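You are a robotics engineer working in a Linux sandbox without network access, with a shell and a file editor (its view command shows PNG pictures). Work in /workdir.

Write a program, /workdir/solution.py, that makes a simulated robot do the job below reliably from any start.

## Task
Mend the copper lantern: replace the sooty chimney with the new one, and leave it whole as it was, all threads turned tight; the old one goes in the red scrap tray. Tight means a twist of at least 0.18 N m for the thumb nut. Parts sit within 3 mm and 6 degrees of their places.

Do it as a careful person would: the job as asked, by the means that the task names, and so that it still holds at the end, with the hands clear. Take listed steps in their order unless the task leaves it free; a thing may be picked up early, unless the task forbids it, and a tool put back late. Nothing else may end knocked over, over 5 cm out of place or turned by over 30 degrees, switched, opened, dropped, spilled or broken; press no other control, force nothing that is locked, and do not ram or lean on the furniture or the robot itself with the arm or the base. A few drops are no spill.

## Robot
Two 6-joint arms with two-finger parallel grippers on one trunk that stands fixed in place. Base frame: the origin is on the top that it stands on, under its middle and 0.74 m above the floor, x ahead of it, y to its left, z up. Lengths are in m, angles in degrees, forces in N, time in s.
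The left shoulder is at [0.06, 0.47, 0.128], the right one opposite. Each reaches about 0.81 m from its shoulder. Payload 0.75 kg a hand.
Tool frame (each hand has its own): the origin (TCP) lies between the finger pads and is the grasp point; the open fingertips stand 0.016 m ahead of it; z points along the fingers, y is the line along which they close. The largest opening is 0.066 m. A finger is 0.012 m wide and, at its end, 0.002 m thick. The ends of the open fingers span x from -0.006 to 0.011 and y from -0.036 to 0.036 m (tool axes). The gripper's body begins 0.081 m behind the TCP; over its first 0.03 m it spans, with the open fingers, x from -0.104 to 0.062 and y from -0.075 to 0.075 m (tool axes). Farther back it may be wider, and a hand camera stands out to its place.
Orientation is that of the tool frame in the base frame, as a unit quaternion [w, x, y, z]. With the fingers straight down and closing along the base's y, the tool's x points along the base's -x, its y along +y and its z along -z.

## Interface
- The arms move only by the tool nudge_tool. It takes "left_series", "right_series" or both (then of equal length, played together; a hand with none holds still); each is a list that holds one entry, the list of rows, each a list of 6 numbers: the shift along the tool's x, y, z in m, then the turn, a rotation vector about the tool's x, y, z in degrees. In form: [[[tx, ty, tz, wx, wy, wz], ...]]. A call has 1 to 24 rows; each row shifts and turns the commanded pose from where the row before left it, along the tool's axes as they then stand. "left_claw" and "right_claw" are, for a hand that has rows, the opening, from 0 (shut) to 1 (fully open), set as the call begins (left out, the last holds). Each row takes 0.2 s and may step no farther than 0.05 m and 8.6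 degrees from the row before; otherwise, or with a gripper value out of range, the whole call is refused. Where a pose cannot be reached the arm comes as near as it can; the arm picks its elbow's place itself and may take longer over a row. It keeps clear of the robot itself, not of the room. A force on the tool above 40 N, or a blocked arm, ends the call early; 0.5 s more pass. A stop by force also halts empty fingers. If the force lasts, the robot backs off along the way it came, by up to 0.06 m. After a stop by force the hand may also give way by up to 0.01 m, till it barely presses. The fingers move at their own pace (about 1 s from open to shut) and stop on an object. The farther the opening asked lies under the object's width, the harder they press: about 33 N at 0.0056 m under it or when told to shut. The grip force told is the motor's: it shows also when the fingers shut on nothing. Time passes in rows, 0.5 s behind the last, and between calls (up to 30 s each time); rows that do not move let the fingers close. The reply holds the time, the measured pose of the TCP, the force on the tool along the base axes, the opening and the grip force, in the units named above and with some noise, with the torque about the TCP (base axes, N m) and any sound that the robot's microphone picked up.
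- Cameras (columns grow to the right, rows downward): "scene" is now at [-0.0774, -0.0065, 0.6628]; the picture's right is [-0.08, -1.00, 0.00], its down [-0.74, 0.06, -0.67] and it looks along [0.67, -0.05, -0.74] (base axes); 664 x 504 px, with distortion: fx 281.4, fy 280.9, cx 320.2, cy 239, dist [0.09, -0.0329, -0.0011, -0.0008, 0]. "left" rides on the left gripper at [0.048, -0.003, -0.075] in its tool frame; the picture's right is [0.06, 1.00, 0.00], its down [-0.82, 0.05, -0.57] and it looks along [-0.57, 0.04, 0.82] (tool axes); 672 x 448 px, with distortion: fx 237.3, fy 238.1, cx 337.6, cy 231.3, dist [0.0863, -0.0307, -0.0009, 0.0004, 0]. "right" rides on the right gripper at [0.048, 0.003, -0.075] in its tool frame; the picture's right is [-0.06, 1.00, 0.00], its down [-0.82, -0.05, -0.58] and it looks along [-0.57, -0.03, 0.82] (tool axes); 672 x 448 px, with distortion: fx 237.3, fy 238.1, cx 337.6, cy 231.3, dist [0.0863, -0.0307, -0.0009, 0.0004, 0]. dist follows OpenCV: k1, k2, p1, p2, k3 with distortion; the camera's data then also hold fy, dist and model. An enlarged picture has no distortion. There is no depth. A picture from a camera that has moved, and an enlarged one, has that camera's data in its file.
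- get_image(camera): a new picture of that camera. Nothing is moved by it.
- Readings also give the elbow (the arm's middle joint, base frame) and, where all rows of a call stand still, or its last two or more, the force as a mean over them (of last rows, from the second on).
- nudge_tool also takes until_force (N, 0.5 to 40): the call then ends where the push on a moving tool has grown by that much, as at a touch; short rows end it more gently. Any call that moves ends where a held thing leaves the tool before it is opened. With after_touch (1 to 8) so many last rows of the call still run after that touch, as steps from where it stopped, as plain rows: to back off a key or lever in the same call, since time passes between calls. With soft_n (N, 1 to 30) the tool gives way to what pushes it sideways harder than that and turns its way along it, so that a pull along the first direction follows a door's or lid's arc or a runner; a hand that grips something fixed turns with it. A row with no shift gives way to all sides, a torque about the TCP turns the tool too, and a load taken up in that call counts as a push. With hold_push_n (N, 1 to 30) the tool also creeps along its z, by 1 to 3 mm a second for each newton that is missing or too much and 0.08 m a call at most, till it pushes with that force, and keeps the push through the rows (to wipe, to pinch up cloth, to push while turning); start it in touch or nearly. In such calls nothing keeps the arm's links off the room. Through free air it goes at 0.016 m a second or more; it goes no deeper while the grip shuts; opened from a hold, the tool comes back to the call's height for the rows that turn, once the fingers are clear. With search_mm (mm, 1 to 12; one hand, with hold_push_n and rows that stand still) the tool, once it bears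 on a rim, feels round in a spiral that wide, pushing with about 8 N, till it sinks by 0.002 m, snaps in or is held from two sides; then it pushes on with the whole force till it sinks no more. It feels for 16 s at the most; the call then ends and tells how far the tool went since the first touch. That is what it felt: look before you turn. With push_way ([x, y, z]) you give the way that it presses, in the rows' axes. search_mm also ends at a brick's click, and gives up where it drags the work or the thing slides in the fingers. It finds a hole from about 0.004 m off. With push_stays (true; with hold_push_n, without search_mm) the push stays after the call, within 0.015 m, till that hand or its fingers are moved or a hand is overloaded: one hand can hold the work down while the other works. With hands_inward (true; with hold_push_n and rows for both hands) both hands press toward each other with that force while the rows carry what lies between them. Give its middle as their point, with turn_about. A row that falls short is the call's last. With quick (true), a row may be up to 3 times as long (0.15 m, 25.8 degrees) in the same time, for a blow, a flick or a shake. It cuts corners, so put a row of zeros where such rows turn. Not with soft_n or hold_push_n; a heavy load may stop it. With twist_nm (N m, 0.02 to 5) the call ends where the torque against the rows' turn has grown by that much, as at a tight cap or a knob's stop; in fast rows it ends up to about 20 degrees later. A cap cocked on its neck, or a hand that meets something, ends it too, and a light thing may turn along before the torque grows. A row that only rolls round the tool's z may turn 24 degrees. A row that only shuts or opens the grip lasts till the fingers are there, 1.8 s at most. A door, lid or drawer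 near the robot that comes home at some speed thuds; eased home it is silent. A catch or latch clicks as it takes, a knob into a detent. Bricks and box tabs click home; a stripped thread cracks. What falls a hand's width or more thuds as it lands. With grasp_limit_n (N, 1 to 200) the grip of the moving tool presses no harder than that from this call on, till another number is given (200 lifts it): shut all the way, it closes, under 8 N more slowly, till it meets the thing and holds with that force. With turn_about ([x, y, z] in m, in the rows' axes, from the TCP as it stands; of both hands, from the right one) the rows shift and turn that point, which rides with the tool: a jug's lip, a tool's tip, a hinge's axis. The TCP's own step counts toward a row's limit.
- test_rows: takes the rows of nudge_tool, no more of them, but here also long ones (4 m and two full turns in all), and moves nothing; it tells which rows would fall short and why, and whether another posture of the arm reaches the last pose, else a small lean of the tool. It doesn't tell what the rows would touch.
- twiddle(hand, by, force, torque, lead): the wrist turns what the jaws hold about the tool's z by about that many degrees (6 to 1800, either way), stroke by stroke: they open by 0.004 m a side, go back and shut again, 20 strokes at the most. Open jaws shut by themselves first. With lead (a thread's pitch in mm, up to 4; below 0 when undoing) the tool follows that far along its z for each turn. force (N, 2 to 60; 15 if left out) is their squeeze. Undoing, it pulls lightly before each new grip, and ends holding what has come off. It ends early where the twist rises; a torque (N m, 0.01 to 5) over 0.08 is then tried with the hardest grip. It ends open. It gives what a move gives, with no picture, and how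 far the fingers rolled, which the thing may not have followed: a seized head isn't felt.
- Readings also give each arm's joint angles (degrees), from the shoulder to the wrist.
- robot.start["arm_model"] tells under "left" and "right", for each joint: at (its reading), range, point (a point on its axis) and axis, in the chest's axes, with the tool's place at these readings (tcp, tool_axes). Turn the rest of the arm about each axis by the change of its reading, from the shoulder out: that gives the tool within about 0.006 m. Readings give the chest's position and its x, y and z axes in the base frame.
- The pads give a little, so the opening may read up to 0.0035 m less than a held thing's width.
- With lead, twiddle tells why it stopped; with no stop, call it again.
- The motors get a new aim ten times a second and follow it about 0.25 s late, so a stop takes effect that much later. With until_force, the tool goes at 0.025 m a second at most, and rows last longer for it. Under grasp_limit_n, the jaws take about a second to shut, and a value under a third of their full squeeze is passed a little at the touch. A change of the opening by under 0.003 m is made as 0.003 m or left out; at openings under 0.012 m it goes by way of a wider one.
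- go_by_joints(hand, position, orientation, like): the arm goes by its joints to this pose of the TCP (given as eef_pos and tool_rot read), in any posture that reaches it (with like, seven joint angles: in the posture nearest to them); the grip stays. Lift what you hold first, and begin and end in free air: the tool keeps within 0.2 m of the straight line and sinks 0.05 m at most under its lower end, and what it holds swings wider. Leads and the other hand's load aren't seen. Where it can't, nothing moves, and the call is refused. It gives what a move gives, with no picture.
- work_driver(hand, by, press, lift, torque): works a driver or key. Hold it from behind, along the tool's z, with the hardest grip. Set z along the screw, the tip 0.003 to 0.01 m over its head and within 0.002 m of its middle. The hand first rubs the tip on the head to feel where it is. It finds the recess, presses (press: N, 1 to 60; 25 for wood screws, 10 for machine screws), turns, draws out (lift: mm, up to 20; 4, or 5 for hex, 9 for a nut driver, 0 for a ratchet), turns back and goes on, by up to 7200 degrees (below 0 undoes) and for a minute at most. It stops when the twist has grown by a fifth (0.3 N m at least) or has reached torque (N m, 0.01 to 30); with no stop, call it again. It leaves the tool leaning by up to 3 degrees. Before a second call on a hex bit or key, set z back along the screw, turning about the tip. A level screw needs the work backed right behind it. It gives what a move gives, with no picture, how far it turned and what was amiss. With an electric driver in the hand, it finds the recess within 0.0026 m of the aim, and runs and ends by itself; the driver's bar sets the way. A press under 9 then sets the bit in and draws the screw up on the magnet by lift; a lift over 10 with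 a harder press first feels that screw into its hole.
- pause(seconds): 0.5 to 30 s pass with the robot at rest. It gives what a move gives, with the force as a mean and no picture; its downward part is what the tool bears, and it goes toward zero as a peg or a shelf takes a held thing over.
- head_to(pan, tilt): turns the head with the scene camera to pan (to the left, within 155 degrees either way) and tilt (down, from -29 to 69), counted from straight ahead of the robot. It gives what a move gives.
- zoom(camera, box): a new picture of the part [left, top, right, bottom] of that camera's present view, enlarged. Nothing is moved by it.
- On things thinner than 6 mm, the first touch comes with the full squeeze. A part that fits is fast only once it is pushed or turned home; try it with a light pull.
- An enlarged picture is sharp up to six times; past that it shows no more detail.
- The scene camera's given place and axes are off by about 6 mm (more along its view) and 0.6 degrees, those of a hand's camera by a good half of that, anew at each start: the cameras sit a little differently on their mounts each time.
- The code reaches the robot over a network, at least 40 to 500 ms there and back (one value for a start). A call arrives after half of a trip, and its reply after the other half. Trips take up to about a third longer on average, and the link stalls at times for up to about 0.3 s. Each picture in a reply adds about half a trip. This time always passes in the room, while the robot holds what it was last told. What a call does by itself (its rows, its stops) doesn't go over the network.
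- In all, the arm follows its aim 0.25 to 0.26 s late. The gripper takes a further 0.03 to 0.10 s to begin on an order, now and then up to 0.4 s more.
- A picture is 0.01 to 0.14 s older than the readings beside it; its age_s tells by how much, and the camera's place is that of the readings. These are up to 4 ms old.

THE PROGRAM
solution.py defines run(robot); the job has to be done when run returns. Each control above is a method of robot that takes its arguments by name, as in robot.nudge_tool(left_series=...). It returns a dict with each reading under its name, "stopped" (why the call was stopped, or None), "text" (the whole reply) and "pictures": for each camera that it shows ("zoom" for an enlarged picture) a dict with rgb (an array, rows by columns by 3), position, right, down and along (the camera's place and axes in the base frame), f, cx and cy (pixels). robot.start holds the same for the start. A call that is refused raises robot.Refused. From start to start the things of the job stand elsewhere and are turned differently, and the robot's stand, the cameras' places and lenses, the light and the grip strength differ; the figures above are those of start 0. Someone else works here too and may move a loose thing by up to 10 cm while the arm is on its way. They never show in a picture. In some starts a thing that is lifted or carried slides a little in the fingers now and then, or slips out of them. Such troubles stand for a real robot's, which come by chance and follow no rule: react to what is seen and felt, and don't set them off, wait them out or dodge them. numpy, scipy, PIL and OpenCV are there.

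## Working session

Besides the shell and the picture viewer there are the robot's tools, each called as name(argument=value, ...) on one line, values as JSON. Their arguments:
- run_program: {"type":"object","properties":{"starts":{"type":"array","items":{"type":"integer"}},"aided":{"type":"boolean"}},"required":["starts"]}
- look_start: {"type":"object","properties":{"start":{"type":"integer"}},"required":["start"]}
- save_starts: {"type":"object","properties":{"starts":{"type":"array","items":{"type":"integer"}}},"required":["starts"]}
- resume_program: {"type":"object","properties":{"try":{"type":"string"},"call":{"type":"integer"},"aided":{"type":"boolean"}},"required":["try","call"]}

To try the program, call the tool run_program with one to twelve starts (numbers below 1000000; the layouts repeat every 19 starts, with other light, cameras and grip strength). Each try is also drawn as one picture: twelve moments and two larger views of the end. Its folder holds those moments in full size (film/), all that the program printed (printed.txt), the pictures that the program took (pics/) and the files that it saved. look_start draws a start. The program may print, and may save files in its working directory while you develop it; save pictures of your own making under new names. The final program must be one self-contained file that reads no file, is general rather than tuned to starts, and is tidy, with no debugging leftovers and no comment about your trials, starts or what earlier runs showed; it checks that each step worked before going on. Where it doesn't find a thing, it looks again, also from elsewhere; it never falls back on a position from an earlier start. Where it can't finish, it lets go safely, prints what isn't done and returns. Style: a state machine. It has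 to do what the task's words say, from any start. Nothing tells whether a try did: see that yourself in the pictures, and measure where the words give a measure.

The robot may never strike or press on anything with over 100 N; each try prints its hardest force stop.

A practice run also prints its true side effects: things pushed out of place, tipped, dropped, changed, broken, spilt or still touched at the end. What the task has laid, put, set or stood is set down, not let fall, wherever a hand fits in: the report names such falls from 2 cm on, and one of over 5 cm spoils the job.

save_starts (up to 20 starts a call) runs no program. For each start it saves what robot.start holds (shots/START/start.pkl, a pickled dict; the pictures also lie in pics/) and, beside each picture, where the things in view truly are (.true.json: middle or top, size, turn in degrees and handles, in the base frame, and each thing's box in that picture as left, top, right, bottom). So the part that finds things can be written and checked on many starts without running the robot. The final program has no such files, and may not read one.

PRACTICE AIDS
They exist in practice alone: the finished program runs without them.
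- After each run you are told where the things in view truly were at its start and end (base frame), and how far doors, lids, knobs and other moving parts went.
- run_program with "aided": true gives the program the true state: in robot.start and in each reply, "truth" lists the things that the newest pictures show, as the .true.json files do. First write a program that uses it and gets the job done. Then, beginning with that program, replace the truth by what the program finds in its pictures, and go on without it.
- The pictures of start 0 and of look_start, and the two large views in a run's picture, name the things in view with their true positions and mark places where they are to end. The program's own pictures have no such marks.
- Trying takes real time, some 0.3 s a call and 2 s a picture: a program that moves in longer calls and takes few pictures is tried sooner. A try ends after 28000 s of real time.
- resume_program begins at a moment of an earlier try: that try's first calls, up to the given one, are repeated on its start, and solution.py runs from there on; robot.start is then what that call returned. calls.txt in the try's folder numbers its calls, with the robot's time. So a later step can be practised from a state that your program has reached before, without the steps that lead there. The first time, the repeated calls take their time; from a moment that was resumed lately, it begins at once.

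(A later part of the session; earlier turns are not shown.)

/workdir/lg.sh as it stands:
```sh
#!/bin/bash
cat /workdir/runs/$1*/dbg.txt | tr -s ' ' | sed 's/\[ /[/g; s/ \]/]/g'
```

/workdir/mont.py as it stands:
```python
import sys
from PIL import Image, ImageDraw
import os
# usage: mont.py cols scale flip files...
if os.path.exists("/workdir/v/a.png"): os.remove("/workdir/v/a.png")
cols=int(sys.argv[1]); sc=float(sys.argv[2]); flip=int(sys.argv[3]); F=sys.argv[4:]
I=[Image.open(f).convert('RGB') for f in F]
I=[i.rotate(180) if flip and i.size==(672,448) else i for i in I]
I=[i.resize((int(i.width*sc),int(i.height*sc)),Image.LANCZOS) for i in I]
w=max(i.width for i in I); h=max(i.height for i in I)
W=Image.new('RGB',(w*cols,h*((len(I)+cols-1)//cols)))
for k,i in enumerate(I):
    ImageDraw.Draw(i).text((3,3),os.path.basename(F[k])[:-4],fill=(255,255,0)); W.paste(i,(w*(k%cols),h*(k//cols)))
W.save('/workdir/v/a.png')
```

```bash
cd /workdir; python mont.py 2 1 0 runs/022_start13/o072.jpg runs/022_start6/o062.jpg; ./lg.sh 022_start13 | grep -E 'calib|^PICK|^PLACE|look|true|UNSCR' | head -150 | tr '\n' '~' | sed 's/~ look/ /g' | tr '~' '\n' | cut -c1-200 | head -72
```

```text
calib [0.3 0.4 -1.1 0.3 -0.4 0.2]
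 true [255 -70 100]  lantern [256.9 -77.7 10.] 44.1 rise -2.7 skew [-0.1 -2.1 0.]
 true [255 -70 100]  lantern [257. -77.6 10.] 44.0 rise -2.9 skew [-0.1 -2.1 -0.]
UNSCREW 50
 true [290 -35 184] [255 -70 100]  thumb nut [292.6 -41.7 176.9] 43.9 rise -2.8 skew [0. -2.2 -0.] local [-0.4 -0.3 -0.1] 0.2
 true [290 -35 184] [255 -70 100]  thumb nut [292.6 -41.4 176.9] 43.6 rise -2.9 skew [0.1 -2.5 -0.] local [-1. -0.3 -0.1] 0.6
 true [290 -35 190] [255 -70 100]  thumb nut [292.6 -42. 182.7] 44.2 rise -3.1 skew [-0. -2.1 -0.] local [-0.3 -0.3 5.7] 0.2
PICK thumb nut [293. -42. 183.] yaw 3 lean 0
 true [290 -35 190] [255 -70 100]  thumb nut [292.7 -41.8 182.9] 44.3 rise -2.6 skew [0.1 -2.3 -0.] local [-0.7 -0.3 5.9] 0.3
 true [290 -35 190] [255 -70 100]  thumb nut [292.7 -41.7 182.6] 44.2 rise -3.1 skew [-0.1 -2.2 0.] local [-0.1 -0.3 5.6] 0.3
 true [290 -35 199] [255 -70 100]  lantern [256.2 -76.5 10.] 44.2 rise -3.2 skew [-0.2 -2.1 0.] held [1.8 -0.2 21.3] [0.3 0.2] to seat [0.9 0.2 13.7]
PLACE thumb nut [328. -230. 10.] None yaw 0
 true [329 -229 18] [255 -70 100]  thumb nut [329.1 -231.6 10.] 82.6 rise -1.1 skew [-0.9 -1.8 0.]
UNSCREW -50
 true [219 -106 184] [255 -70 100]  thumb nut [221.8 -112.2 176.3] 44.2 rise -3.5 skew [0.2 -2.4 -0.] local [-0.9 -0.3 -0.7] 0.2
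 true [219 -106 184] [255 -70 100]  thumb nut [221.7 -112.1 176.] 44.5 rise -3.5 skew [0.4 -2.4 -0.] local [-0.9 -0.2 -1.] 0.3
 true [219 -107 190] [254 -70 100]  thumb nut [221.2 -112.7 182.8] 44.0 rise -3.0 skew [0.1 -2.1 -0.] local [-0.3 -0.5 5.8] 0.1
PICK thumb nut [221. -113. 183.] yaw -2 lean 0
 true [219 -107 190] [254 -70 100]  thumb nut [221.4 -112.7 182.5] 44.0 rise -3.5 skew [0.2 -2.3 -0.] local [-1.1 -0.4 5.5] 0.1
 true [219 -107 190] [254 -70 100]  thumb nut [221.2 -112.6 182.3] 43.9 rise -3.3 skew [0.3 -2.4 -0.] local [-1.2 -0.5 5.3] 0.1
 true [219 -106 198] [254 -70 100]  lantern [258. -76.6 10.] 43.9 rise -3.2 skew [0.4 -2.3 -0.] held [1.9 -0.2 20.8] [0.7 0.3] to seat [-0.5 -0.2 13.1]
PLACE thumb nut [118. -173. 10.] None yaw 0
 true [115 -169 18] [254 -70 100]  thumb nut [117.3 -173.7 10.] 88.5 rise -3.1 skew [0.1 -2.1 -0.]
PICK yoke [258. -77. 172.] yaw -19 lean 0
 true [254 -70 189] [254 -70 100]  yoke [256.6 -76.7 173.2] 44.3 rise -2.5 skew [0.2 -2.2 -0.] local [0. 0.3 1.2] 0.4
 true [254 -70 189] [254 -70 100]  yoke [257. -76.7 173.3] 44.2 rise -2.6 skew [-0. -2.2 -0.] local [0.4 0.4 1.3] 0.6
 true [255 -70 206] [254 -70 100]  lantern [259.9 -78.9 10.] 43.6 rise -2.3 skew [-0.8 -3.1 0.] held [3.1 -0.2 19.6] [2.5 0.4] to seat [-0. 3.4 16.3]
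PLACE yoke [202. -274. 10.] None yaw 0
 true [201 -271 27] [254 -70 100]  yoke [202.7 -273.8 10.] 54.6 rise -2.2 skew [-0.3 -3.4 -0.]
PICK cowl [260. -79. 132.] yaw 1 lean 0
 true [255 -70 152] [254 -70 100]  cowl [257. -76.1 132.1] 43.6 rise -3.7 skew [-0.1 -2. -0.] local [0.6 -0.4 0.1] 0.4
 true [255 -70 152] [254 -70 100]  cowl [257.1 -76.2 131.9] 43.6 rise -3.6 skew [-0.2 -2.1 -0.] local [0.6 -0.3 -0.1] 0.5
 true [255 -70 161] [255 -70 100]  lantern [256.6 -76.5 10.] 43.7 rise -3.3 skew [-0.1 -2. -0.] held [1.7 0. 34.2] [0.3 -0.1] to seat [0.7 -0.3 8.5]
PLACE cowl [3. -207. 10.] None yaw 0
 true [-2 -202 30] [255 -70 100]  cowl [2. -207.4 10.] 82.2 rise -3.9 skew [0.7 -1.7 -0.]
PICK globe [257. -76. 48.] yaw 0 lean 0
 true [255 -70 93] [255 -70 100]  globe [256.4 -76.4 47.5] 43.1 rise -3.6 skew [-0.1 -2. -0.] local [-0.3 -0.5 -0.5] 0.4
 true [255 -70 93] [255 -70 100]  globe [256.4 -76.7 47.4] 42.9 rise -3.5 skew [-0. -2.1 -0.] local [-0.5 -0.6 -0.6] 0.5
 true [256 -70 107] [254 -70 100]  lantern [256.6 -75.8 10.] 43.6 rise -3.7 skew [-0.1 -2. -0.] held [2. 0. 83.4] [0.4 -0.1] to seat [1.3 -0. 13.2]
PLACE globe [97. -257. 10.] None yaw 0
 true [97 -250 55] [255 -70 100]  globe [98.3 -256. 10.] 57.6 rise -1.7 skew [0.1 -2.1 -0.]
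PICK sooty chimney [257. -76. 48.] yaw 10 lean 0
 true [255 -70 84] [255 -70 100]  sooty chimney [255.9 -77.4 50.] 44.3 rise -4.1 skew [-0.1 -2. -0.] local [-1.5 -0.9 2.] 0.1
 true [255 -70 84] [255 -70 100]  sooty chimney [255.7 -77.9 50.4] 43.8 rise -3.7 skew [-0.1 -2.1 -0.] local [-1.9 -1. 2.4] 0.3
 true [254 -70 95] [255 -70 100]  lantern [256.5 -75.9 10.] 43.4 rise -3.5 skew [-0. -2. -0.] held [4.4 -0.2 70.8] [-0.7 0.2] to seat [-3.3 -1.5 13.4]
PLACE sooty chimney [391. -165. 10.] None yaw 0
 true [393 -160 46] [255 -70 100]  sooty chimney [391.7 -164.8 10.] 12.8 rise -6.6 skew [-0.4 -1.7 0.]
PICK sooty chimney [392. -165. 10.] yaw 0 lean 15
 true [393 -160 46] [255 -70 100]  sooty chimney [391.5 -166.8 10.] 14.6 rise -3.8 skew [-1.5 -1.7 0.]
 true [393 -160 46] [255 -70 100]  sooty chimney [391.7 -166. 10.] 17.0 rise -3.4 skew [-1.3 -1.6 0.]
PLACE sooty chimney [-32. 18. 4.] scrap tray yaw -7
 true [419 -21 90] [255 -70 100]  scrap tray [419.9 2.8 10.] 112.8 rise 1.5 skew [-2.5 -1.8 0.] held [16.8 0.7 69.8] [-14.3 -0.4] to seat [149.8 -77.7 10.2]
 true [417 11 23] [255 -70 100]  scrap tray [419.5 4.2 10.] 112.6 rise 5.5 skew [-2. -0.5 0.]
PICK new chimney [270. 97. 10.] yaw 0 lean 20
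 true [266 102 46] [255 -70 100]  new chimney [268.9 93.5 10.] 1.4 rise -5.7 skew [-1.1 -2.5 0.]
 true [266 102 46] [255 -70 100]  new chimney [268.8 93.7 10.] 0.1 rise -5.8 skew [-1. -2.5 0.]
PLACE new chimney [391. -165. 10.] None yaw 0
 true [393 -157 46] [255 -70 100]  new chimney [391.2 -165. 10.] -26.2 rise -3.5 skew [-1.7 -1.7 0.]
PICK new chimney [391. -165. 10.] yaw 1 lean 0
 true [393 -157 46] [255 -70 100]  new chimney [391.2 -162.9 10.] -29.4 rise -7.0 skew [-0.9 -1.9 0.]
 true [393 -157 46] [255 -70 100]  new chimney [391.4 -162.9 10.] -30.2 rise -6.7 skew [-0.9 -1.9 0.]
PLACE new chimney [0. 0. 38.] lantern yaw 10
 true [257 -68 122] [255 -70 100]  lantern [256.3 -76. 10.] 43.7 rise -3.8 skew [-0.1 -2.1 -0.] held [3.8 0.1 71.9] [-0.6 -0.1] to seat [1.2 -0.8 41.7]
 true [255 -68 96] [255 -70 100]  lantern [256.4 -75.7 10.] 43.4 rise -3.6 skew [-0.1 -2. -0.] held [4. 0.1 72.] [-0.6 -0.1] to seat [-0.8 -0.2 16.1]
 true [256 -66 94] [255 -70 100]  lantern [256.3 -75.6 10.] 43.4 rise -3.2 skew [0.1 -2. -0.] held [3.9 0.2 71.9] [-0.6 -0.1] to seat [1.4 1.1 14.3]
 true [256 -66 94] [255 -70 100]  lantern [256.3 -75.7 10.] 43.4 rise -3.2 skew [0.1 -2.1 -0.] held [3.5 0.6 71.8] [-0.2 -0.5] to seat [1.4 1. 14.2]
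 true [256 -66 94] [255 -70 100]  lantern [256.3 -75.6 10.] 43.4 rise -3.2 skew [0.1 -2. -0.] held [3.4 0.6 71.8] [-0.2 -0.5] to seat [1.4 1.1 14.2]
 true [256 -66 94] [255 -70 100]  lantern [256.4 -75.5 10.] 43.4 rise -3.3 skew [0. -2.1 -0.] held [3.6 0.7 71.7] [-0.2 -0.6] to seat [1.4 1. 14.3]
 true [255 -67 94] [255 -70 100]  lantern [256.2 -75.6 10.] 43.4 rise -3.2 skew [0.1 -2. -0.] held [1.8 1. 71.6] [1.4 -0.9] to seat [1.2 1.1 14.1]
 true [255 -67 94] [255 -70 100]  lantern [256. -75.6 10.] 43.2 rise -3.0 skew [0.1 -2. -0.] held [1.8 1. 71.6] [1.3 -0.9] to seat [1.2 1.1 14.3]
 true [256 -67 94] [255 -70 100]  lantern [256.2 -75.7 10.] 43.5 rise -3.7 skew [-0.1 -2. -0.] held [1.1 1.1 71.6] [2. -1.] to seat [1.1 0.9 13.8]
 true [255 -67 94] [255 -70 100]  lantern [256.2 -75.7 10.] 43.5 rise -3.6 skew [-0. -2. -0.] held [-0.1 1.4 71.5] [3.1 -1.2] to seat [1.3 1.2 13.8]
```

View /workdir/v/a.png

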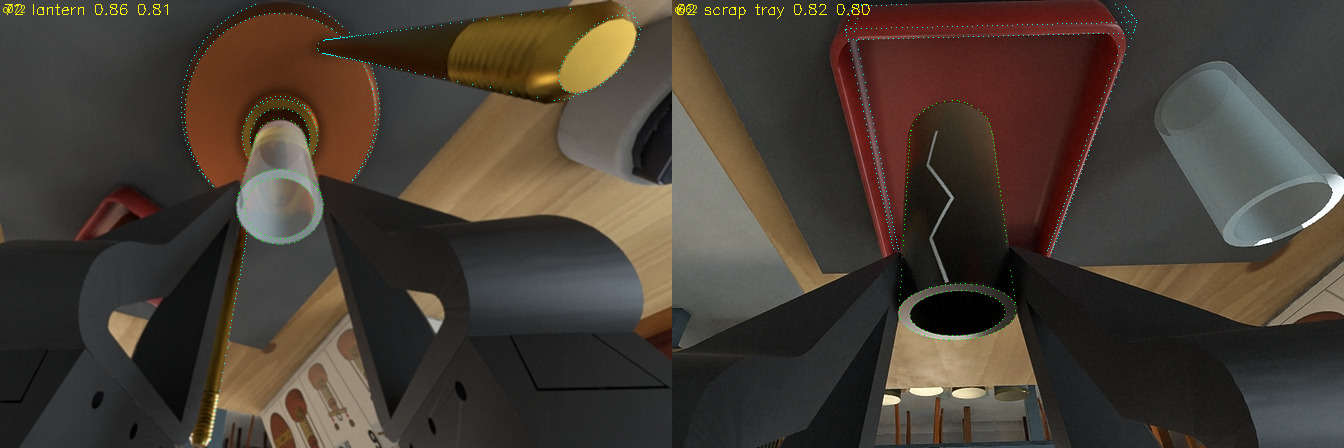

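```bash
cd /workdir; ls; wc -l src/*.py dev/*.py full.py; cat full.py; ls runs | tail -30
```

```text
dev
full.py
last.sh
lg.sh
mont.py
pics
runs
shots
solution.py
src
start0
t.py
tab.py
v
   85 src/a_geom.py
  116 src/b_shapes.py
  192 src/c_vision.py
  207 src/d_arm.py
  174 src/e_world.py
  400 src/f_hand.py
  231 src/g_job.py
   40 dev/bundle.py
   29 dev/dv.py
   56 dev/exp.py
   42 dev/fit_all.py
   22 dev/fit_foot.py
   92 dev/h.py
   43 dev/ident.py
   56 dev/kin.py
   10 dev/mk.py
   38 dev/mock.py
   13 dev/plot.py
   29 dev/rec.py
    9 dev/sv.py
    6 full.py
 1890 total
import sys; sys.path[:0]=['/workdir/dev']
from h import *
def run(robot):
    robot,_=begin(robot)
    try: Job(robot).run()
    except Exception: flush('end'); print(traceback.format_exc()[-1500:])
002_start0
003_start0
004_start0
005_start0
006_start0
007_start0
008_start0
009_start0
010_start0
011_start0
012_start0
013_start0
014_start0
015_start6
016_start6
017_start6
018_start4
019_start4
021_start0
021_start12
021_start13
021_start20
021_start24
021_start28
021_start35
021_start8
022_start0
022_start13
022_start4
022_start6
```

```bash
cd /workdir; cat src/a_geom.py src/b_shapes.py
```

```text
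"""Mends the copper lantern: takes it apart, scraps the sooty chimney, fits the new one and builds it up again."""
from collections import Counter
from enum import Enum, auto

import cv2
import numpy as np
from scipy.spatial import ConvexHull, cKDTree
from scipy.spatial.transform import Rotation

MM = 0.001
DEG = np.pi / 180
UP = np.array([0.0, 0.0, 1.0])
FLAT = np.array([1.0, 1.0, 0.0])


# ----------------------------------------------------------------------------
# Poses (4 x 4 matrices; m and radians)
# ----------------------------------------------------------------------------

def rot(vector):
    return cv2.Rodrigues(np.array(vector, float))[0]


def rotvec(matrix):
    return Rotation.from_matrix(matrix[:3, :3]).as_rotvec()


def pose(place=(0, 0, 0), axes=None):
    T = np.eye(4)
    T[:3, 3] = place
    if axes is not None:
        T[:3, :3] = axes[:3, :3]
    return T


def inv(T):
    return pose(-T[:3, :3].T @ T[:3, 3], T[:3, :3].T)


def apply(T, points):
    return np.asarray(points, float) @ T[:3, :3].T + T[:3, 3]


def shifted(T, by):
    return pose(T[:3, 3] + by, T)


def norm(vector):
    return float(np.linalg.norm(vector))


def unit(vectors):
    return vectors / np.maximum(np.linalg.norm(vectors, axis=-1, keepdims=True), 1e-12)


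def wrap(angle, period=2 * np.pi):
    return (angle + period / 2) % period - period / 2


def bearing(vector):
    return float(np.arctan2(vector[1], vector[0]))


def tilt(T):
    return float(np.arccos(np.clip(T[2, 2], -1, 1)))


def upright(place, yaw=0.0):
    return pose(place, rot(UP * yaw))


def fingers_down(yaw, lean=0.0):
    """Tool axes with the camera facing along yaw and the fingers leaning that way from straight down."""
    return rot(UP * yaw) @ rot([0, -lean, 0]) @ np.diag([-1.0, 1.0, -1.0])


def gap(start, end):
    """The shift and the turn, in the base's axes, that lead from one pose to another."""
    return np.r_[end[:3, 3] - start[:3, 3], rotvec(end[:3, :3] @ start[:3, :3].T)]


def grid(length, width, pitch):
    """Level points all over a rectangle around the origin."""
    xs, ys = (np.linspace(-size / 2, size / 2, round(size / pitch) + 1) for size in (length, width))
    return np.array([[x, y, 0.0] for x in xs for y in ys])
from a_geom import *
# ----------------------------------------------------------------------------
# Shapes of the things (mm; each has its origin in the middle of its underside)
# ----------------------------------------------------------------------------

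FAR = 0.04


def circle(radius, z, x=0.0, sides=32):
    a = np.arange(sides) * 2 * np.pi / sides
    return np.stack([x + radius * np.cos(a), radius * np.sin(a), np.full(sides, float(z))], 1)


def rim(radius, z, x=0.0, sides=32, facing=UP):
    points = circle(radius, z, x, sides)
    return np.vstack([points, points[:1]]), facing


def lathe(profile, x=0.0, sides=32):
    return np.vstack([circle(radius, z, x, sides) for radius, z in profile])


def block(length, width, bottom, top, x=0.0, y=0.0):
    return np.array([[x + i * length / 2, y + j * width / 2, z] for i in (-1, 1) for j in (-1, 1) for z in (bottom, top)])


def hoop(radius, wire, z):
    section = circle(wire, 0, radius, 10)
    cuts = [section @ rot([0, k * np.pi / 6, 0]).T + [0, 0, z] for k in range(13)]
    return [np.vstack(pair) for pair in zip(cuts, cuts[1:])]


class Shape:
    """Convex solids, lines on their faces (each with its face's normal), and masks: solids without useful edges."""

    def __init__(self, solids, lines=(), masks=(), crease=40):
        self.solids = [points * MM for points in (*solids, *masks)]
        self.hulls, edges = [], []
        for k, points in enumerate(self.solids):
            hull = ConvexHull(points)
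            middle = hull.points.mean(0)
            planes = hull.equations[np.unique(hull.equations.round(5), axis=0, return_index=True)[1]]
            self.hulls.append((middle, np.linalg.norm(hull.points - middle, axis=1).max(), planes))
            for i, neighbours in enumerate(hull.neighbors):
                for j in neighbours[neighbours > i]:
                    n0, n1 = hull.equations[i, :3], hull.equations[j, :3]
                    if n0 @ n1 < 0.99999:
                        a, b = np.intersect1d(hull.simplices[i], hull.simplices[j])
                        shown = k < len(solids)
                        edges.append((hull.points[a], hull.points[b], n0 * shown, n1 * shown, n0 @ n1 < np.cos(crease * DEG)))
        for points, normal in lines:
            edges += [(a * MM, b * MM, normal, normal, True) for a, b in zip(points, points[1:])]
        self.a, self.b, self.n0, self.n1, self.sharp = (np.array(column) for column in zip(*edges))
        points = np.vstack([np.linspace(a, b, int(norm(b - a) / (5 * MM)) + 2) for a, b in zip(self.a, self.b)])
        points = points[np.argsort(-np.linalg.norm(points - points.mean(0), axis=1))]
        self.top = points[:, 2].max()
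        self.middle = (points.min(0) + points.max(0)) / 2
        self.radius = np.linalg.norm(points - self.middle, axis=1).max()
        self.points = points[np.unique((points / (5 * MM)).round(), axis=0, return_index=True)[1]]

    def distance(self, points):
        """How far, at least, the nearest of these points lies outside the shape."""
        least = FAR
        for middle, radius, planes in self.hulls:
            near = points[np.linalg.norm(points - middle, axis=1) < radius + least]
            if len(near):
                least = min(least, (near @ planes[:, :3].T + planes[:, 3]).max(1).min())
        return least

    def outline(self, eye):
        """The ends of the edges that show from eye (in the shape's frame)."""
        front0 = np.einsum("ij,ij->i", self.n0, eye - self.a) > 0
        front1 = np.einsum("ij,ij->i", self.n1, eye - self.a) > 0
        shown = (front0 != front1) | (self.sharp & front0)
        return self.a[shown], self.b[shown]

    def hides(self, eye, points, grow):
        """Which of the points lie behind this shape, grown by that much."""
        hidden = np.zeros(len(points), bool)
        rays = points - eye
        ways = unit(rays)
        for middle, radius, planes in self.hulls:
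            near = np.flatnonzero(np.linalg.norm(np.cross(ways, middle - eye), axis=1) < radius + 2 * abs(grow))
            height = planes[:, :3] @ eye + planes[:, 3] - grow
            rate = rays[near] @ planes[:, :3].T
            at = -height / np.where(np.abs(rate) < 1e-12, 1e-12, rate)
            enters = np.where(rate < 0, at, 0).max(1, initial=0)
            leaves = np.where(rate >= 0, at, 1).min(1, initial=1)
            hidden[near[enters < leaves]] = True
        return hidden


ROD_X = 50
FOOT = Shape([lathe([(65, 0), (66, 4), (62.7, 30), (58.1, 38)], sides=48), lathe([(22.2, 38), (22.2, 48)])]
             + [lathe([(2.7, 38), (2.87, 176.8), (2.2, 178)], x, 16) for x in (-ROD_X, ROD_X)],
             [rim(17.7, 48)], [lathe([(7, 38), (7, 48), (3, 58)], sides=8)], crease=45)
CHIMNEY = Shape([lathe([(15.05, 0), (15.15, 72)])], [rim(12.3, 72)])
GLOBE = Shape([lathe([(28.4, 0), (28.4, 90)])], [rim(24, 90)])
COWL = Shape([lathe([(29.5, 6), (29.5, 9), (21.9, 11.9)], sides=40),
              lathe([(21.9, 11.9), (22, 29.3), (19, 37), (3, 40)], sides=40)], [], [lathe([(22.5, 0), (22.5, 6)], sides=16)])
YOKE = Shape([np.vstack([block(124, 19.9, 0.5, 4.5), block(123, 18.9, 0, 5)])],
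             [rim(3.6, 5, x, 20) for x in (-ROD_X, ROD_X)], hoop(12.5, 3.3, 20), crease=60)
NUT = Shape([lathe([(6.5, 0), (6.5, 5)], sides=12), lathe([(13, 5), (13, 15)], sides=12)], [rim(3.2, 15, sides=12)])

FINGER_EDGE = np.array([[12.7, 10.9, -5], [8.4, 1.6, 16], [8.4, -0.15, 16], [-1.5, -0.15, 16], [-16.6, 4.2, -26]])
FINGER_BODY = [np.vstack([FINGER_EDGE, [[-1.5, 1.6, 16], [16, 3, -20], [16, 18, -20], [-28, 7, -58], [-28, 36, -58], [16, 7, -58], [16, 36, -58]]]),
               np.array([[x, y, z] for x, z in ((16, -20), (25, -28), (31, -42), (30, -66), (0, -66)) for y in (4, 36)], float)]
FINGER_EDGES = {side: Shape([], [(FINGER_EDGE * [1, side, 1], np.array([1.0, 0, 0]))]) for side in (-1, 1)}
FINGERS = {side: Shape([points * [1, side, 1] for points in FINGER_BODY]) for side in (-1, 1)}
PALM = Shape([block(72, 150, -111, -81), block(104, 56, -135, -81, -52), block(30, 28, -110, -66, 47), block(70, 66, -225, -111)])
FOREARM = Shape([block(50, 56, 0, 320), block(72, 48, 190, 270, 11)])
TRAY = Shape([block(130, 100, 0, 4)] + [block(3, 100, 0, 25, x) for x in (-63.5, 63.5)] + [block(130, 3, 0, 25, 0, y) for y in (-48.5, 48.5)])
MAST = Shape([lathe([(55, 0), (55, 60)], sides=12), lathe([(35, 60), (35, 600)], sides=8)])
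ARM_BASE = Shape([lathe([(125, 0), (125, 25)], sides=8), lathe([(80, 25), (80, 80), (50, 170)], sides=8)])
BOARD_SIZE = np.array([620, 330]) * MM
BOARD = Shape([block(*BOARD_SIZE / MM, -1, 0)])
```

```bash
cd /workdir; cat src/c_vision.py src/d_arm.py
```

```text
from b_shapes import *
# ----------------------------------------------------------------------------
# Seeing: shapes are fitted to the edges in a picture
# ----------------------------------------------------------------------------

class View:
    """A picture without distortion, and the pose of its camera (x right, y down, z along)."""

    def __init__(self, picture):
        rgb = np.ascontiguousarray(picture["rgb"], np.uint8)
        self.f, self.centre = float(picture["f"]), np.array([picture["cx"], picture["cy"]], float)
        if picture.get("dist") is not None:
            lens = np.array([[self.f, 0, self.centre[0]], [0, picture["fy"], self.centre[1]], [0, 0, 1]])
            plain = lens.copy()
            plain[1, 1] = self.f
            rgb = cv2.undistort(rgb, lens, np.array(picture["dist"], float), None, plain)
        axes = np.array([picture["right"], picture["down"], picture["along"]], float).T
        self.pose = pose(picture["position"], Rotation.from_matrix(axes).as_matrix())
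        self.rgb = rgb
        self.size = np.array(rgb.shape[1::-1])
        level = np.log(cv2.GaussianBlur(rgb.astype(np.float32), (0, 0), 0.9) + 20)
        r, g, b = cv2.split(level)
        self.tones = cv2.merge([(r + g + b) / 3, 1.5 * (r - g), (r + g) / 2 - b])

    def project(self, points):
        local = apply(inv(self.pose), points)
        return self.f * local[..., :2] / np.maximum(local[..., 2:], 1e-4) + self.centre

    def on_level(self, pixels, z):
        """Where the rays through these pixels meet the level plane at height z."""
        flat = (np.asarray(pixels, float) - self.centre) / self.f
        rays = np.concatenate([flat, np.ones(flat.shape[:-1] + (1,))], -1) @ self.pose[:3, :3].T
        return self.pose[:3, 3] + rays * (z - self.pose[2, 3]) / np.minimum(rays[..., 2:], -1e-3)

    def shows(self, points, border=4):
        pixels = self.project(points)
        return np.all((pixels > border) & (pixels < self.size - 1 - border), -1)

    def tone_at(self, points):
        columns, rows = self.project(points[self.shows(points)]).astype(int).T
        return np.median(self.tones[rows, columns], 0)

    def silhouette(self, things):
        mask = np.zeros(self.size[::-1], np.uint8)
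        for shape, T in things:
            for points in shape.solids:
                pixels = np.clip(self.project(apply(T, points)), -9999, 9999).round().astype(np.int32)
                cv2.fillConvexPoly(mask, cv2.convexHull(pixels), 1)
        return mask

    def match(self, likeness, shape, T):
        """Slides a shape on its level to where likeness is high within its silhouette and low around it."""
        inside = cv2.morphologyEx(self.silhouette([(shape, T)]), cv2.MORPH_OPEN, np.ones((3, 3)))
        if not inside.any():
            return 0.0, T
        reach = int(np.sqrt(inside.sum()) / 2) + 2
        around = cv2.dilate(inside, np.ones((reach | 1, reach | 1))) - inside
        x, y, w, h = cv2.boundingRect(around | inside)
        template = (inside / inside.sum() - around / max(around.sum(), 1))[y:y + h, x:x + w].astype(np.float32)
        window = np.pad(likeness, reach)[y:y + h + 2 * reach, x:x + w + 2 * reach]
        _, score, _, corner = cv2.minMaxLoc(cv2.matchTemplate(window, template, cv2.TM_CCORR))
        place = self.on_level(self.project(T[:3, 3]) + corner - reach, T[2, 3])
        return score, pose(place, T)

    def edge_points(self, things, others=(), spacing=5.0):
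        """Points on the visible edges of things, a list of (shape, pose), with the edges' directions."""
        eye = self.pose[:3, 3]
        points, ways = [], []
        for shape, T in things:
            a, b = (apply(T, ends) for ends in shape.outline(apply(inv(T), eye)))
            length = np.minimum(np.linalg.norm(self.project(a) - self.project(b), axis=1), 1500)
            total = np.cumsum(length)
            marks = np.arange(spacing / 2, total[-1] if len(total) else 0, spacing)
            k = np.searchsorted(total, marks)
            points.append(b[k] + (a[k] - b[k]) * ((total[k] - marks) / length[k])[:, None])
            ways.append(unit(b[k] - a[k]))
        points, ways = np.vstack(points), np.vstack(ways)
        keep = self.shows(points)
        points, ways = points[keep], ways[keep]
        for group, grow in ((things, -0.1 * MM), (others, 0.7 * MM)):
            for shape, T in group:
                keep = ~shape.hides(apply(inv(T), eye), apply(inv(T), points), grow)
                points, ways = points[keep], ways[keep]
        return points, ways

    def normals(self, points, ways):
        pixels = self.project(points)
        along = unit(self.project(points + 0.1 * MM * ways) - pixels)
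        return pixels, along[:, ::-1] * [1, -1]

    def steps_across(self, pixels, normals, reach):
        """For each pixel, the offsets along its normal and the strengths of the tone steps there."""
        offsets = np.arange(-reach - 2, reach + 3, dtype=float)
        grid = pixels[:, None] + normals[:, None] * offsets[None, :, None]
        side = (normals[:, ::-1] * [1, -1])[:, None]
        tones = sum(cv2.remap(self.tones, (grid + k * side).astype(np.float32), None, cv2.INTER_LINEAR,
                              borderMode=cv2.BORDER_REPLICATE) for k in (-2, 0, 2)) / 3
        slope = np.linalg.norm(tones[:, 2:] - tones[:, :-2], axis=2) / 2
        before, here, after = slope[:, :-2], slope[:, 1:-1], slope[:, 2:]
        peak = (here >= before) & (here > after) & (here > 0.012)
        fine = np.clip(0.5 * (before - after) / np.minimum(before - 2 * here + after, -1e-9), -0.5, 0.5)
        return offsets[2:-2] + fine, np.where(peak, here / (here + 0.03), 0)

    def best_shifts(self, pixels, normals, reach, count):
        """The shifts in the picture, up to reach pixels, that lay these edge pixels best on the picture's edges."""
        scale = int(np.clip(reach // 20, 2, 4))
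        small = cv2.resize(self.tones, None, fx=1 / scale, fy=1 / scale, interpolation=cv2.INTER_AREA)
        gx, gy = cv2.Sobel(small, -1, 1, 0, scale=1 / 8), cv2.Sobel(small, -1, 0, 1, scale=1 / 8)
        xx, yy, xy = (gx * gx).sum(2), (gy * gy).sum(2), (gx * gy).sum(2)
        field = cv2.GaussianBlur(cv2.merge([xx - yy, 2 * xy]) / (xx + yy + 0.03 ** 2)[..., None], (0, 0), 1.0)
        r = int(reach // scale) + 1
        field = np.pad(field, ((r, r), (r, r), (0, 0)))
        score = np.zeros((2 * r + 1, 2 * r + 1), np.float32)
        cells = np.clip(((pixels + 0.5) // scale).astype(int), 0, np.array(small.shape[1::-1]) - 1)
        for (u, v), (nx, ny) in zip(cells, normals):
            patch = field[v:v + 2 * r + 1, u:u + 2 * r + 1]
            score += patch[..., 0] * (nx * nx - ny * ny) + patch[..., 1] * (2 * nx * ny)
        peaks = np.argwhere(score >= cv2.dilate(score, np.ones((5, 5))))
        peaks = peaks[np.argsort(-score[peaks[:, 0], peaks[:, 1]])[:count]]
        return (peaks[:, ::-1] - r) * float(scale)

    def refine(self, things, others, frame, spread, move, widths):
        """Improves move, a shift and turn of things in the axes of frame; gives it with the share of edges met."""
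        share, count = 0.0, 0
        for width in widths:
            M = frame @ pose(move[:3], rot(move[3:])) @ inv(frame)
            points, ways = self.edge_points([(shape, M @ T) for shape, T in things], others)
            count = len(points)
            if count < 12:
                return move, 0.0, count
            pixels, normals = self.normals(points, ways)
            offsets, strength = self.steps_across(pixels, normals, int(2.5 * width + 1))
            rate = self.rates(apply(inv(M @ frame), points), frame, move)
            rate = np.einsum("ik,ikj->ij", normals, rate)
            step = np.zeros(6)
            for sigma in width * np.array([1.0, 0.85, 0.7, 0.6]):
                likely = strength * np.exp(-0.5 * ((offsets - (rate @ step)[:, None]) / sigma) ** 2)
                total = likely.sum(1) + 1e-9
                aim = (likely * offsets).sum(1) / total
                weight = total / (total + 0.15) / (2 * sigma) ** 2
                normal = rate.T @ (rate * weight[:, None]) + np.diag(spread ** -2.0)
                step = np.linalg.solve(normal, rate.T @ (weight * aim) - move * spread ** -2.0)
            move = move + step
            miss = (offsets - (rate @ step)[:, None]) / 1.5
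            share = float((np.minimum(strength / 0.45, 1) * np.exp(-0.5 * miss ** 2)).max(1).mean())
        return move, share, count

    def rates(self, local, frame, move):
        """How the pixels of these points change with each of the six numbers of move."""
        def pixels(m):
            return self.project(apply(frame @ pose(m[:3], rot(m[3:])), local))
        now = pixels(move)
        return np.stack([(pixels(move + 1e-5 * e) - now) / 1e-5 for e in np.eye(6)], -1)

    def fit(self, things, others, frame, spread, search=0.0, guesses=3):
        """Moves things as one body onto the picture's edges.

        spread is how far they may shift along (m) and turn about (rad) the axes of frame; search is how far
        off (m) they may be across the view. Gives the motion and the share of their edges that were found.
        """
        spread = np.maximum(np.array(spread, float), 1e-6)
        starts = [np.zeros(6)]
        points, ways = self.edge_points(things, others)
        if len(points) < 12:
            return np.eye(4), 0.0
        if search:
            depth = np.median(apply(inv(self.pose), points)[:, 2])
            rate = self.rates(apply(inv(frame), points), frame, starts[0]).reshape(-1, 6)
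            normal = rate.T @ rate / len(points) + np.diag(spread ** -2.0) * 25
            for shift in self.best_shifts(*self.normals(points, ways), min(search * self.f / depth, 250), guesses):
                if norm(shift) > 4:
                    starts.append(np.linalg.solve(normal, rate.T @ np.tile(shift, len(points)) / len(points)))
        tries = [self.refine(things, others, frame, spread, move, (7, 4, 2.5, 1.6)) for move in starts]
        move = max(tries, key=lambda t: t[1] * min(1.0, 1.5 * t[2] / len(points)))[0]
        move, share, _ = self.refine(things, others, frame, spread, move, (2.0, 1.3, 1.1))
        return frame @ pose(move[:3], rot(move[3:])) @ inv(frame), share


class Camera:
    def __init__(self, robot, name):
        self.robot, self.name = robot, name
        self.lens = View(robot.start["pictures"][name])

    def picture(self, points, margin):
        """An enlarged picture that takes in these points."""
        lens = self.lens
        points = np.vstack([points + margin * way for way in np.vstack([np.eye(3), -np.eye(3)])])
        pixels = (lens.project(points) - lens.centre) * 1.04 + lens.centre
        middle = (pixels.min(0) + pixels.max(0)) / 2
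        low = np.clip(np.minimum(pixels.min(0), middle - [60, 40]), [70, 0], lens.size - [190, 80])
        high = np.clip(pixels.max(0), low + [120, 80], lens.size - [70, 0])
        return View(self.robot.zoom(camera=self.name, box=[int(x) for x in (*low, *high)])["pictures"]["zoom"])
from c_vision import *
# ----------------------------------------------------------------------------
# The arms
# ----------------------------------------------------------------------------

JOINTS = [0, 1, 3, 4, 5, 6]
WIDEST = 66 * MM
LEAST_ELBOW = 20 * DEG
USUAL_SAG = np.radians([0, 1.0, 0.9, 0, -0.1, 0])


class Trouble(Exception):
    """A step did not work out."""


class Chain:
    """The kinematics of one arm."""

    def __init__(self, start, name):
        model, chest = start["arm_model"][name], np.array(start["chest position"])
        self.rest = np.radians(model["at"])[JOINTS]
        self.low, self.high = (np.radians(model["range"])[JOINTS] + [2 * DEG, -2 * DEG]).T
        self.low[2] = LEAST_ELBOW
        self.points = np.array(model["point"])[JOINTS] + chest
        self.axes = unit(np.array(model["axis"])[JOINTS])
        self.tool = pose(model["tcp"] + chest, Rotation.from_matrix(np.array(model["tool_axes"]).T).as_matrix())
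        self.shoulder, elbow, wrist = self.points[[1, 2, 4]]
        self.lengths = norm(elbow - self.shoulder), norm(wrist - elbow)
        self.wrist = apply(inv(self.tool), wrist)
        self.zero = self.rest[:3] - self.angles_to(wrist)

    def angles_to(self, wrist):
        way, (a, b) = wrist - self.shoulder, self.lengths
        d = norm(way)
        return np.array([self.axes[0, 2] * bearing(way),
                         np.arccos(way[2] / d) - np.arccos((a * a + d * d - b * b) / (2 * a * d)),
                         np.arccos((d * d - a * a - b * b) / (2 * a * b))])

    def links(self, joints):
        """The tool's pose, and a point on each joint's axis and its direction."""
        T, points, axes = np.eye(4), [], []
        for point, axis, angle in zip(self.points, self.axes, joints - self.rest):
            points.append(apply(T, point))
            axes.append(T[:3, :3] @ axis)
            turn = rot(axis * angle)
            T = T @ pose(point - turn @ point, turn)
        return T @ self.tool, np.array(points), np.array(axes)

    def forward(self, joints):
        return self.links(joints)[0]

    def jacobian(self, joints):
        T, points, axes = self.links(joints)
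        return np.vstack([np.cross(axes, T[:3, 3] - points).T, axes.T])

    def spare_reach(self, target):
        return sum(self.lengths) - norm(apply(target, self.wrist) - self.shoulder)

    def inverse(self, target):
        """The joints that reach the target, elbow up, or None."""
        if not 0 < self.spare_reach(target) < 0.45:
            return None
        joints = np.r_[self.zero + self.angles_to(apply(target, self.wrist)), 0, 0, 0]
        straight, _, axes = self.links(joints)
        signs = np.sign(np.einsum("ij,ji->i", axes[3:], straight[:3, [2, 1, 2]]))
        joints[3:] = signs * Rotation.from_matrix(straight[:3, :3].T @ target[:3, :3]).as_euler("ZYZ")
        joints += np.linalg.lstsq(self.jacobian(joints), gap(self.forward(joints), target), rcond=1e-3)[0]
        return joints if np.all((joints > self.low) & (joints < self.high)) else None


class Arm:
    """Drives one arm. Each joint rests within its play of aim + sag; both are learnt as it moves."""

    def __init__(self, robot, name):
        self.robot, self.name = robot, name
        self.chain = Chain(robot.start, name)
        self.take(robot.start)
        self.aim = self.joints - USUAL_SAG
        self.sag = USUAL_SAG.copy()
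        self.play = np.radians([0.3, 0.55, 0.3, 0.1, 0.1, 0.3])
        self.rise, self.skew = 0.0, np.eye(3)

    def take(self, reply):
        self.reply = reply
        joints = np.radians(reply[self.name + "_joint angles"])[JOINTS]
        miss = reply[self.name + "_eef_pos"] - self.chain.forward(joints)[:3, 3]
        rate = self.chain.jacobian(joints)[:3]
        self.joints = joints + rate.T @ np.linalg.solve(rate @ rate.T + 0.005 * np.eye(3), miss)
        self.read = self.chain.forward(self.joints)
        self.width = reply[self.name + "_grip_width"]
        self.force = np.array(reply[self.name + "_contact_force"])
        self.torque = np.array(reply[self.name + "_wrist_torque"])

    @property
    def tool(self):
        """The tool's pose as read, with the errors in height and tilt that the camera has shown taken out."""
        return pose(self.read[:3, 3] + self.rise * UP, self.skew @ self.read[:3, :3])

    def as_read(self, tool):
        return pose(tool[:3, 3] - self.rise * UP, self.skew.T @ tool[:3, :3])

    def joints_for(self, tool):
        joints = self.chain.inverse(self.as_read(tool))
        if joints is None:
            raise Trouble("a pose is out of reach")
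        return joints

    def send(self, aims, opening=None, **options):
        """Commands these joint angles, one row each."""
        if opening is not None:
            options[self.name + "_claw"] = float(np.clip(opening / WIDEST, 0, 1))
        for first in range(0, len(aims), 24):
            batch = [self.aim] + list(aims[first:first + 24])
            poses = [self.chain.forward(joints) for joints in batch]
            steps = [inv(a) @ b for a, b in zip(poses, poses[1:])]
            options[self.name + "_series"] = [[np.r_[step[:3, 3], rotvec(step) / DEG].tolist() for step in steps]]
            self.take(self.robot.nudge_tool(**options))
            self.aim = batch[-1]
            if self.reply["stopped"]:
                self.aim = self.joints.copy()
                raise Trouble(self.reply["stopped"])
            if "out of reach" in self.reply["text"]:
                self.aim = self.joints - self.sag
                raise Trouble("the arm fell short of a pose")

    def resync(self):
        """Commands the present pose outright, so that the aim is known again."""
        read, aim = self.read, self.joints
        x, y, z, w = Rotation.from_matrix(read[:3, :3]).as_quat()
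        self.take(self.robot.go_by_joints(hand=self.name, position=read[:3, 3].tolist(), orientation=[w, x, y, z]))
        self.aim, self.sag = aim, USUAL_SAG.copy()

    def learn(self, before):
        moved, lag = self.joints - before, self.joints - self.aim
        share = 0.0 if abs(moved).max() > 5 * DEG else 0.35
        for j in range(6):
            way = np.sign(moved[j]) if abs(moved[j]) > 0.12 * DEG else np.sign(self.sag[j] - lag[j])
            extra = way * (self.sag[j] - lag[j]) - self.play[j]
            if abs(moved[j]) > 0.12 * DEG or extra > 0:
                self.sag[j] -= 0.7 * (1 - share) * way * extra
                self.play[j] = np.clip(self.play[j] + 0.7 * share * extra, 0, 2 * DEG)

    def follow(self, track, **options):
        """Leads the joints along a track of close postures, each aimed at from the far side of its play."""
        before = last = self.joints
        aims = [self.aim]
        for joints in track:
            way = np.sign(joints - last)
            aims.append(np.where(abs(joints - last) > 1e-6, joints - self.sag + way * self.play, aims[-1]))
            last = joints
        self.send(aims[1:], **options)
        self.learn(before)

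    def sweep(self, joints, speed=0.035, **options):
        """Goes to a posture, all joints together."""
        way = joints - self.joints
        rates = [self.chain.jacobian(self.joints + part * way) @ way for part in np.linspace(0, 1, 5)]
        rows = max(max(norm(rate[:3]) / speed, norm(rate[3:]) / (6.5 * DEG)) for rate in rates)
        self.follow([self.joints + part * way for part in eased(rows)], **options)

    def glide(self, target, speed=0.012, **options):
        """Goes to a pose in a straight line."""
        start = self.tool
        way = gap(start, target)
        rows = max(norm(way[:3]) / speed, norm(way[3:]) / (5 * DEG))
        self.follow([self.joints_for(pose(start[:3, 3] + part * way[:3], rot(part * way[3:]) @ start[:3, :3]))
                     for part in eased(rows)], **options)

    def inch(self, target):
        """One small move toward the target, leaving alone the joints that need not move."""
        weights = np.array([1 / (0.2 * MM)] * 2 + [1 / (0.4 * MM)] + [1 / (0.5 * DEG)] * 3)
        jacobian = weights[:, None] * self.chain.jacobian(self.joints)
        miss = weights * gap(self.read, self.as_read(target))
        free = np.ones(6, bool)
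        for _ in range(2):
            step, part = np.zeros(6), jacobian[:, free]
            step[free] = np.linalg.solve(part.T @ part + np.eye(free.sum()) / (1.5 * DEG) ** 2, part.T @ miss)
            free &= np.abs(step) > 0.03 * DEG
        aim = np.where(step != 0, self.joints + step - self.sag + np.sign(step) * self.play, self.aim)
        self.send([self.aim + 0.7 * (aim - self.aim), aim])

    def settle(self, target, across=0.6 * MM, along=1.0 * MM, tries=8):
        """Closes in on a pose in free air, to within these distances across and along the vertical."""
        for _ in range(tries):
            miss = gap(self.tool, target)
            if norm(miss[:2]) < across and abs(miss[2]) < along and norm(miss[3:]) < 0.8 * DEG:
                return
            before = self.joints
            if norm(miss[:3]) > 6 * MM or norm(miss[3:]) > 3 * DEG:
                self.glide(target)
            else:
                self.inch(target)
                self.learn(before)

    def relax(self, rows=2, **options):
        """Stays, with each joint's aim in the middle of its play so that the tool presses on nothing."""
        self.send([self.joints - self.sag] * rows, **options)

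    def roll(self, angle, rate=20 * DEG, **options):
        count = int(np.ceil(abs(angle) / rate))
        self.send([self.aim + np.eye(6)[5] * angle * (k + 1) / count for k in range(count)], **options)


def eased(rows):
    """Shares of a way that takes about that many rows at full speed, starting and ending gently."""
    speeds = np.r_[0.4, np.ones(max(int(np.ceil(rows - 1)), 0)), 0.5, 0.15]
    return np.cumsum(speeds) / speeds.sum()
```

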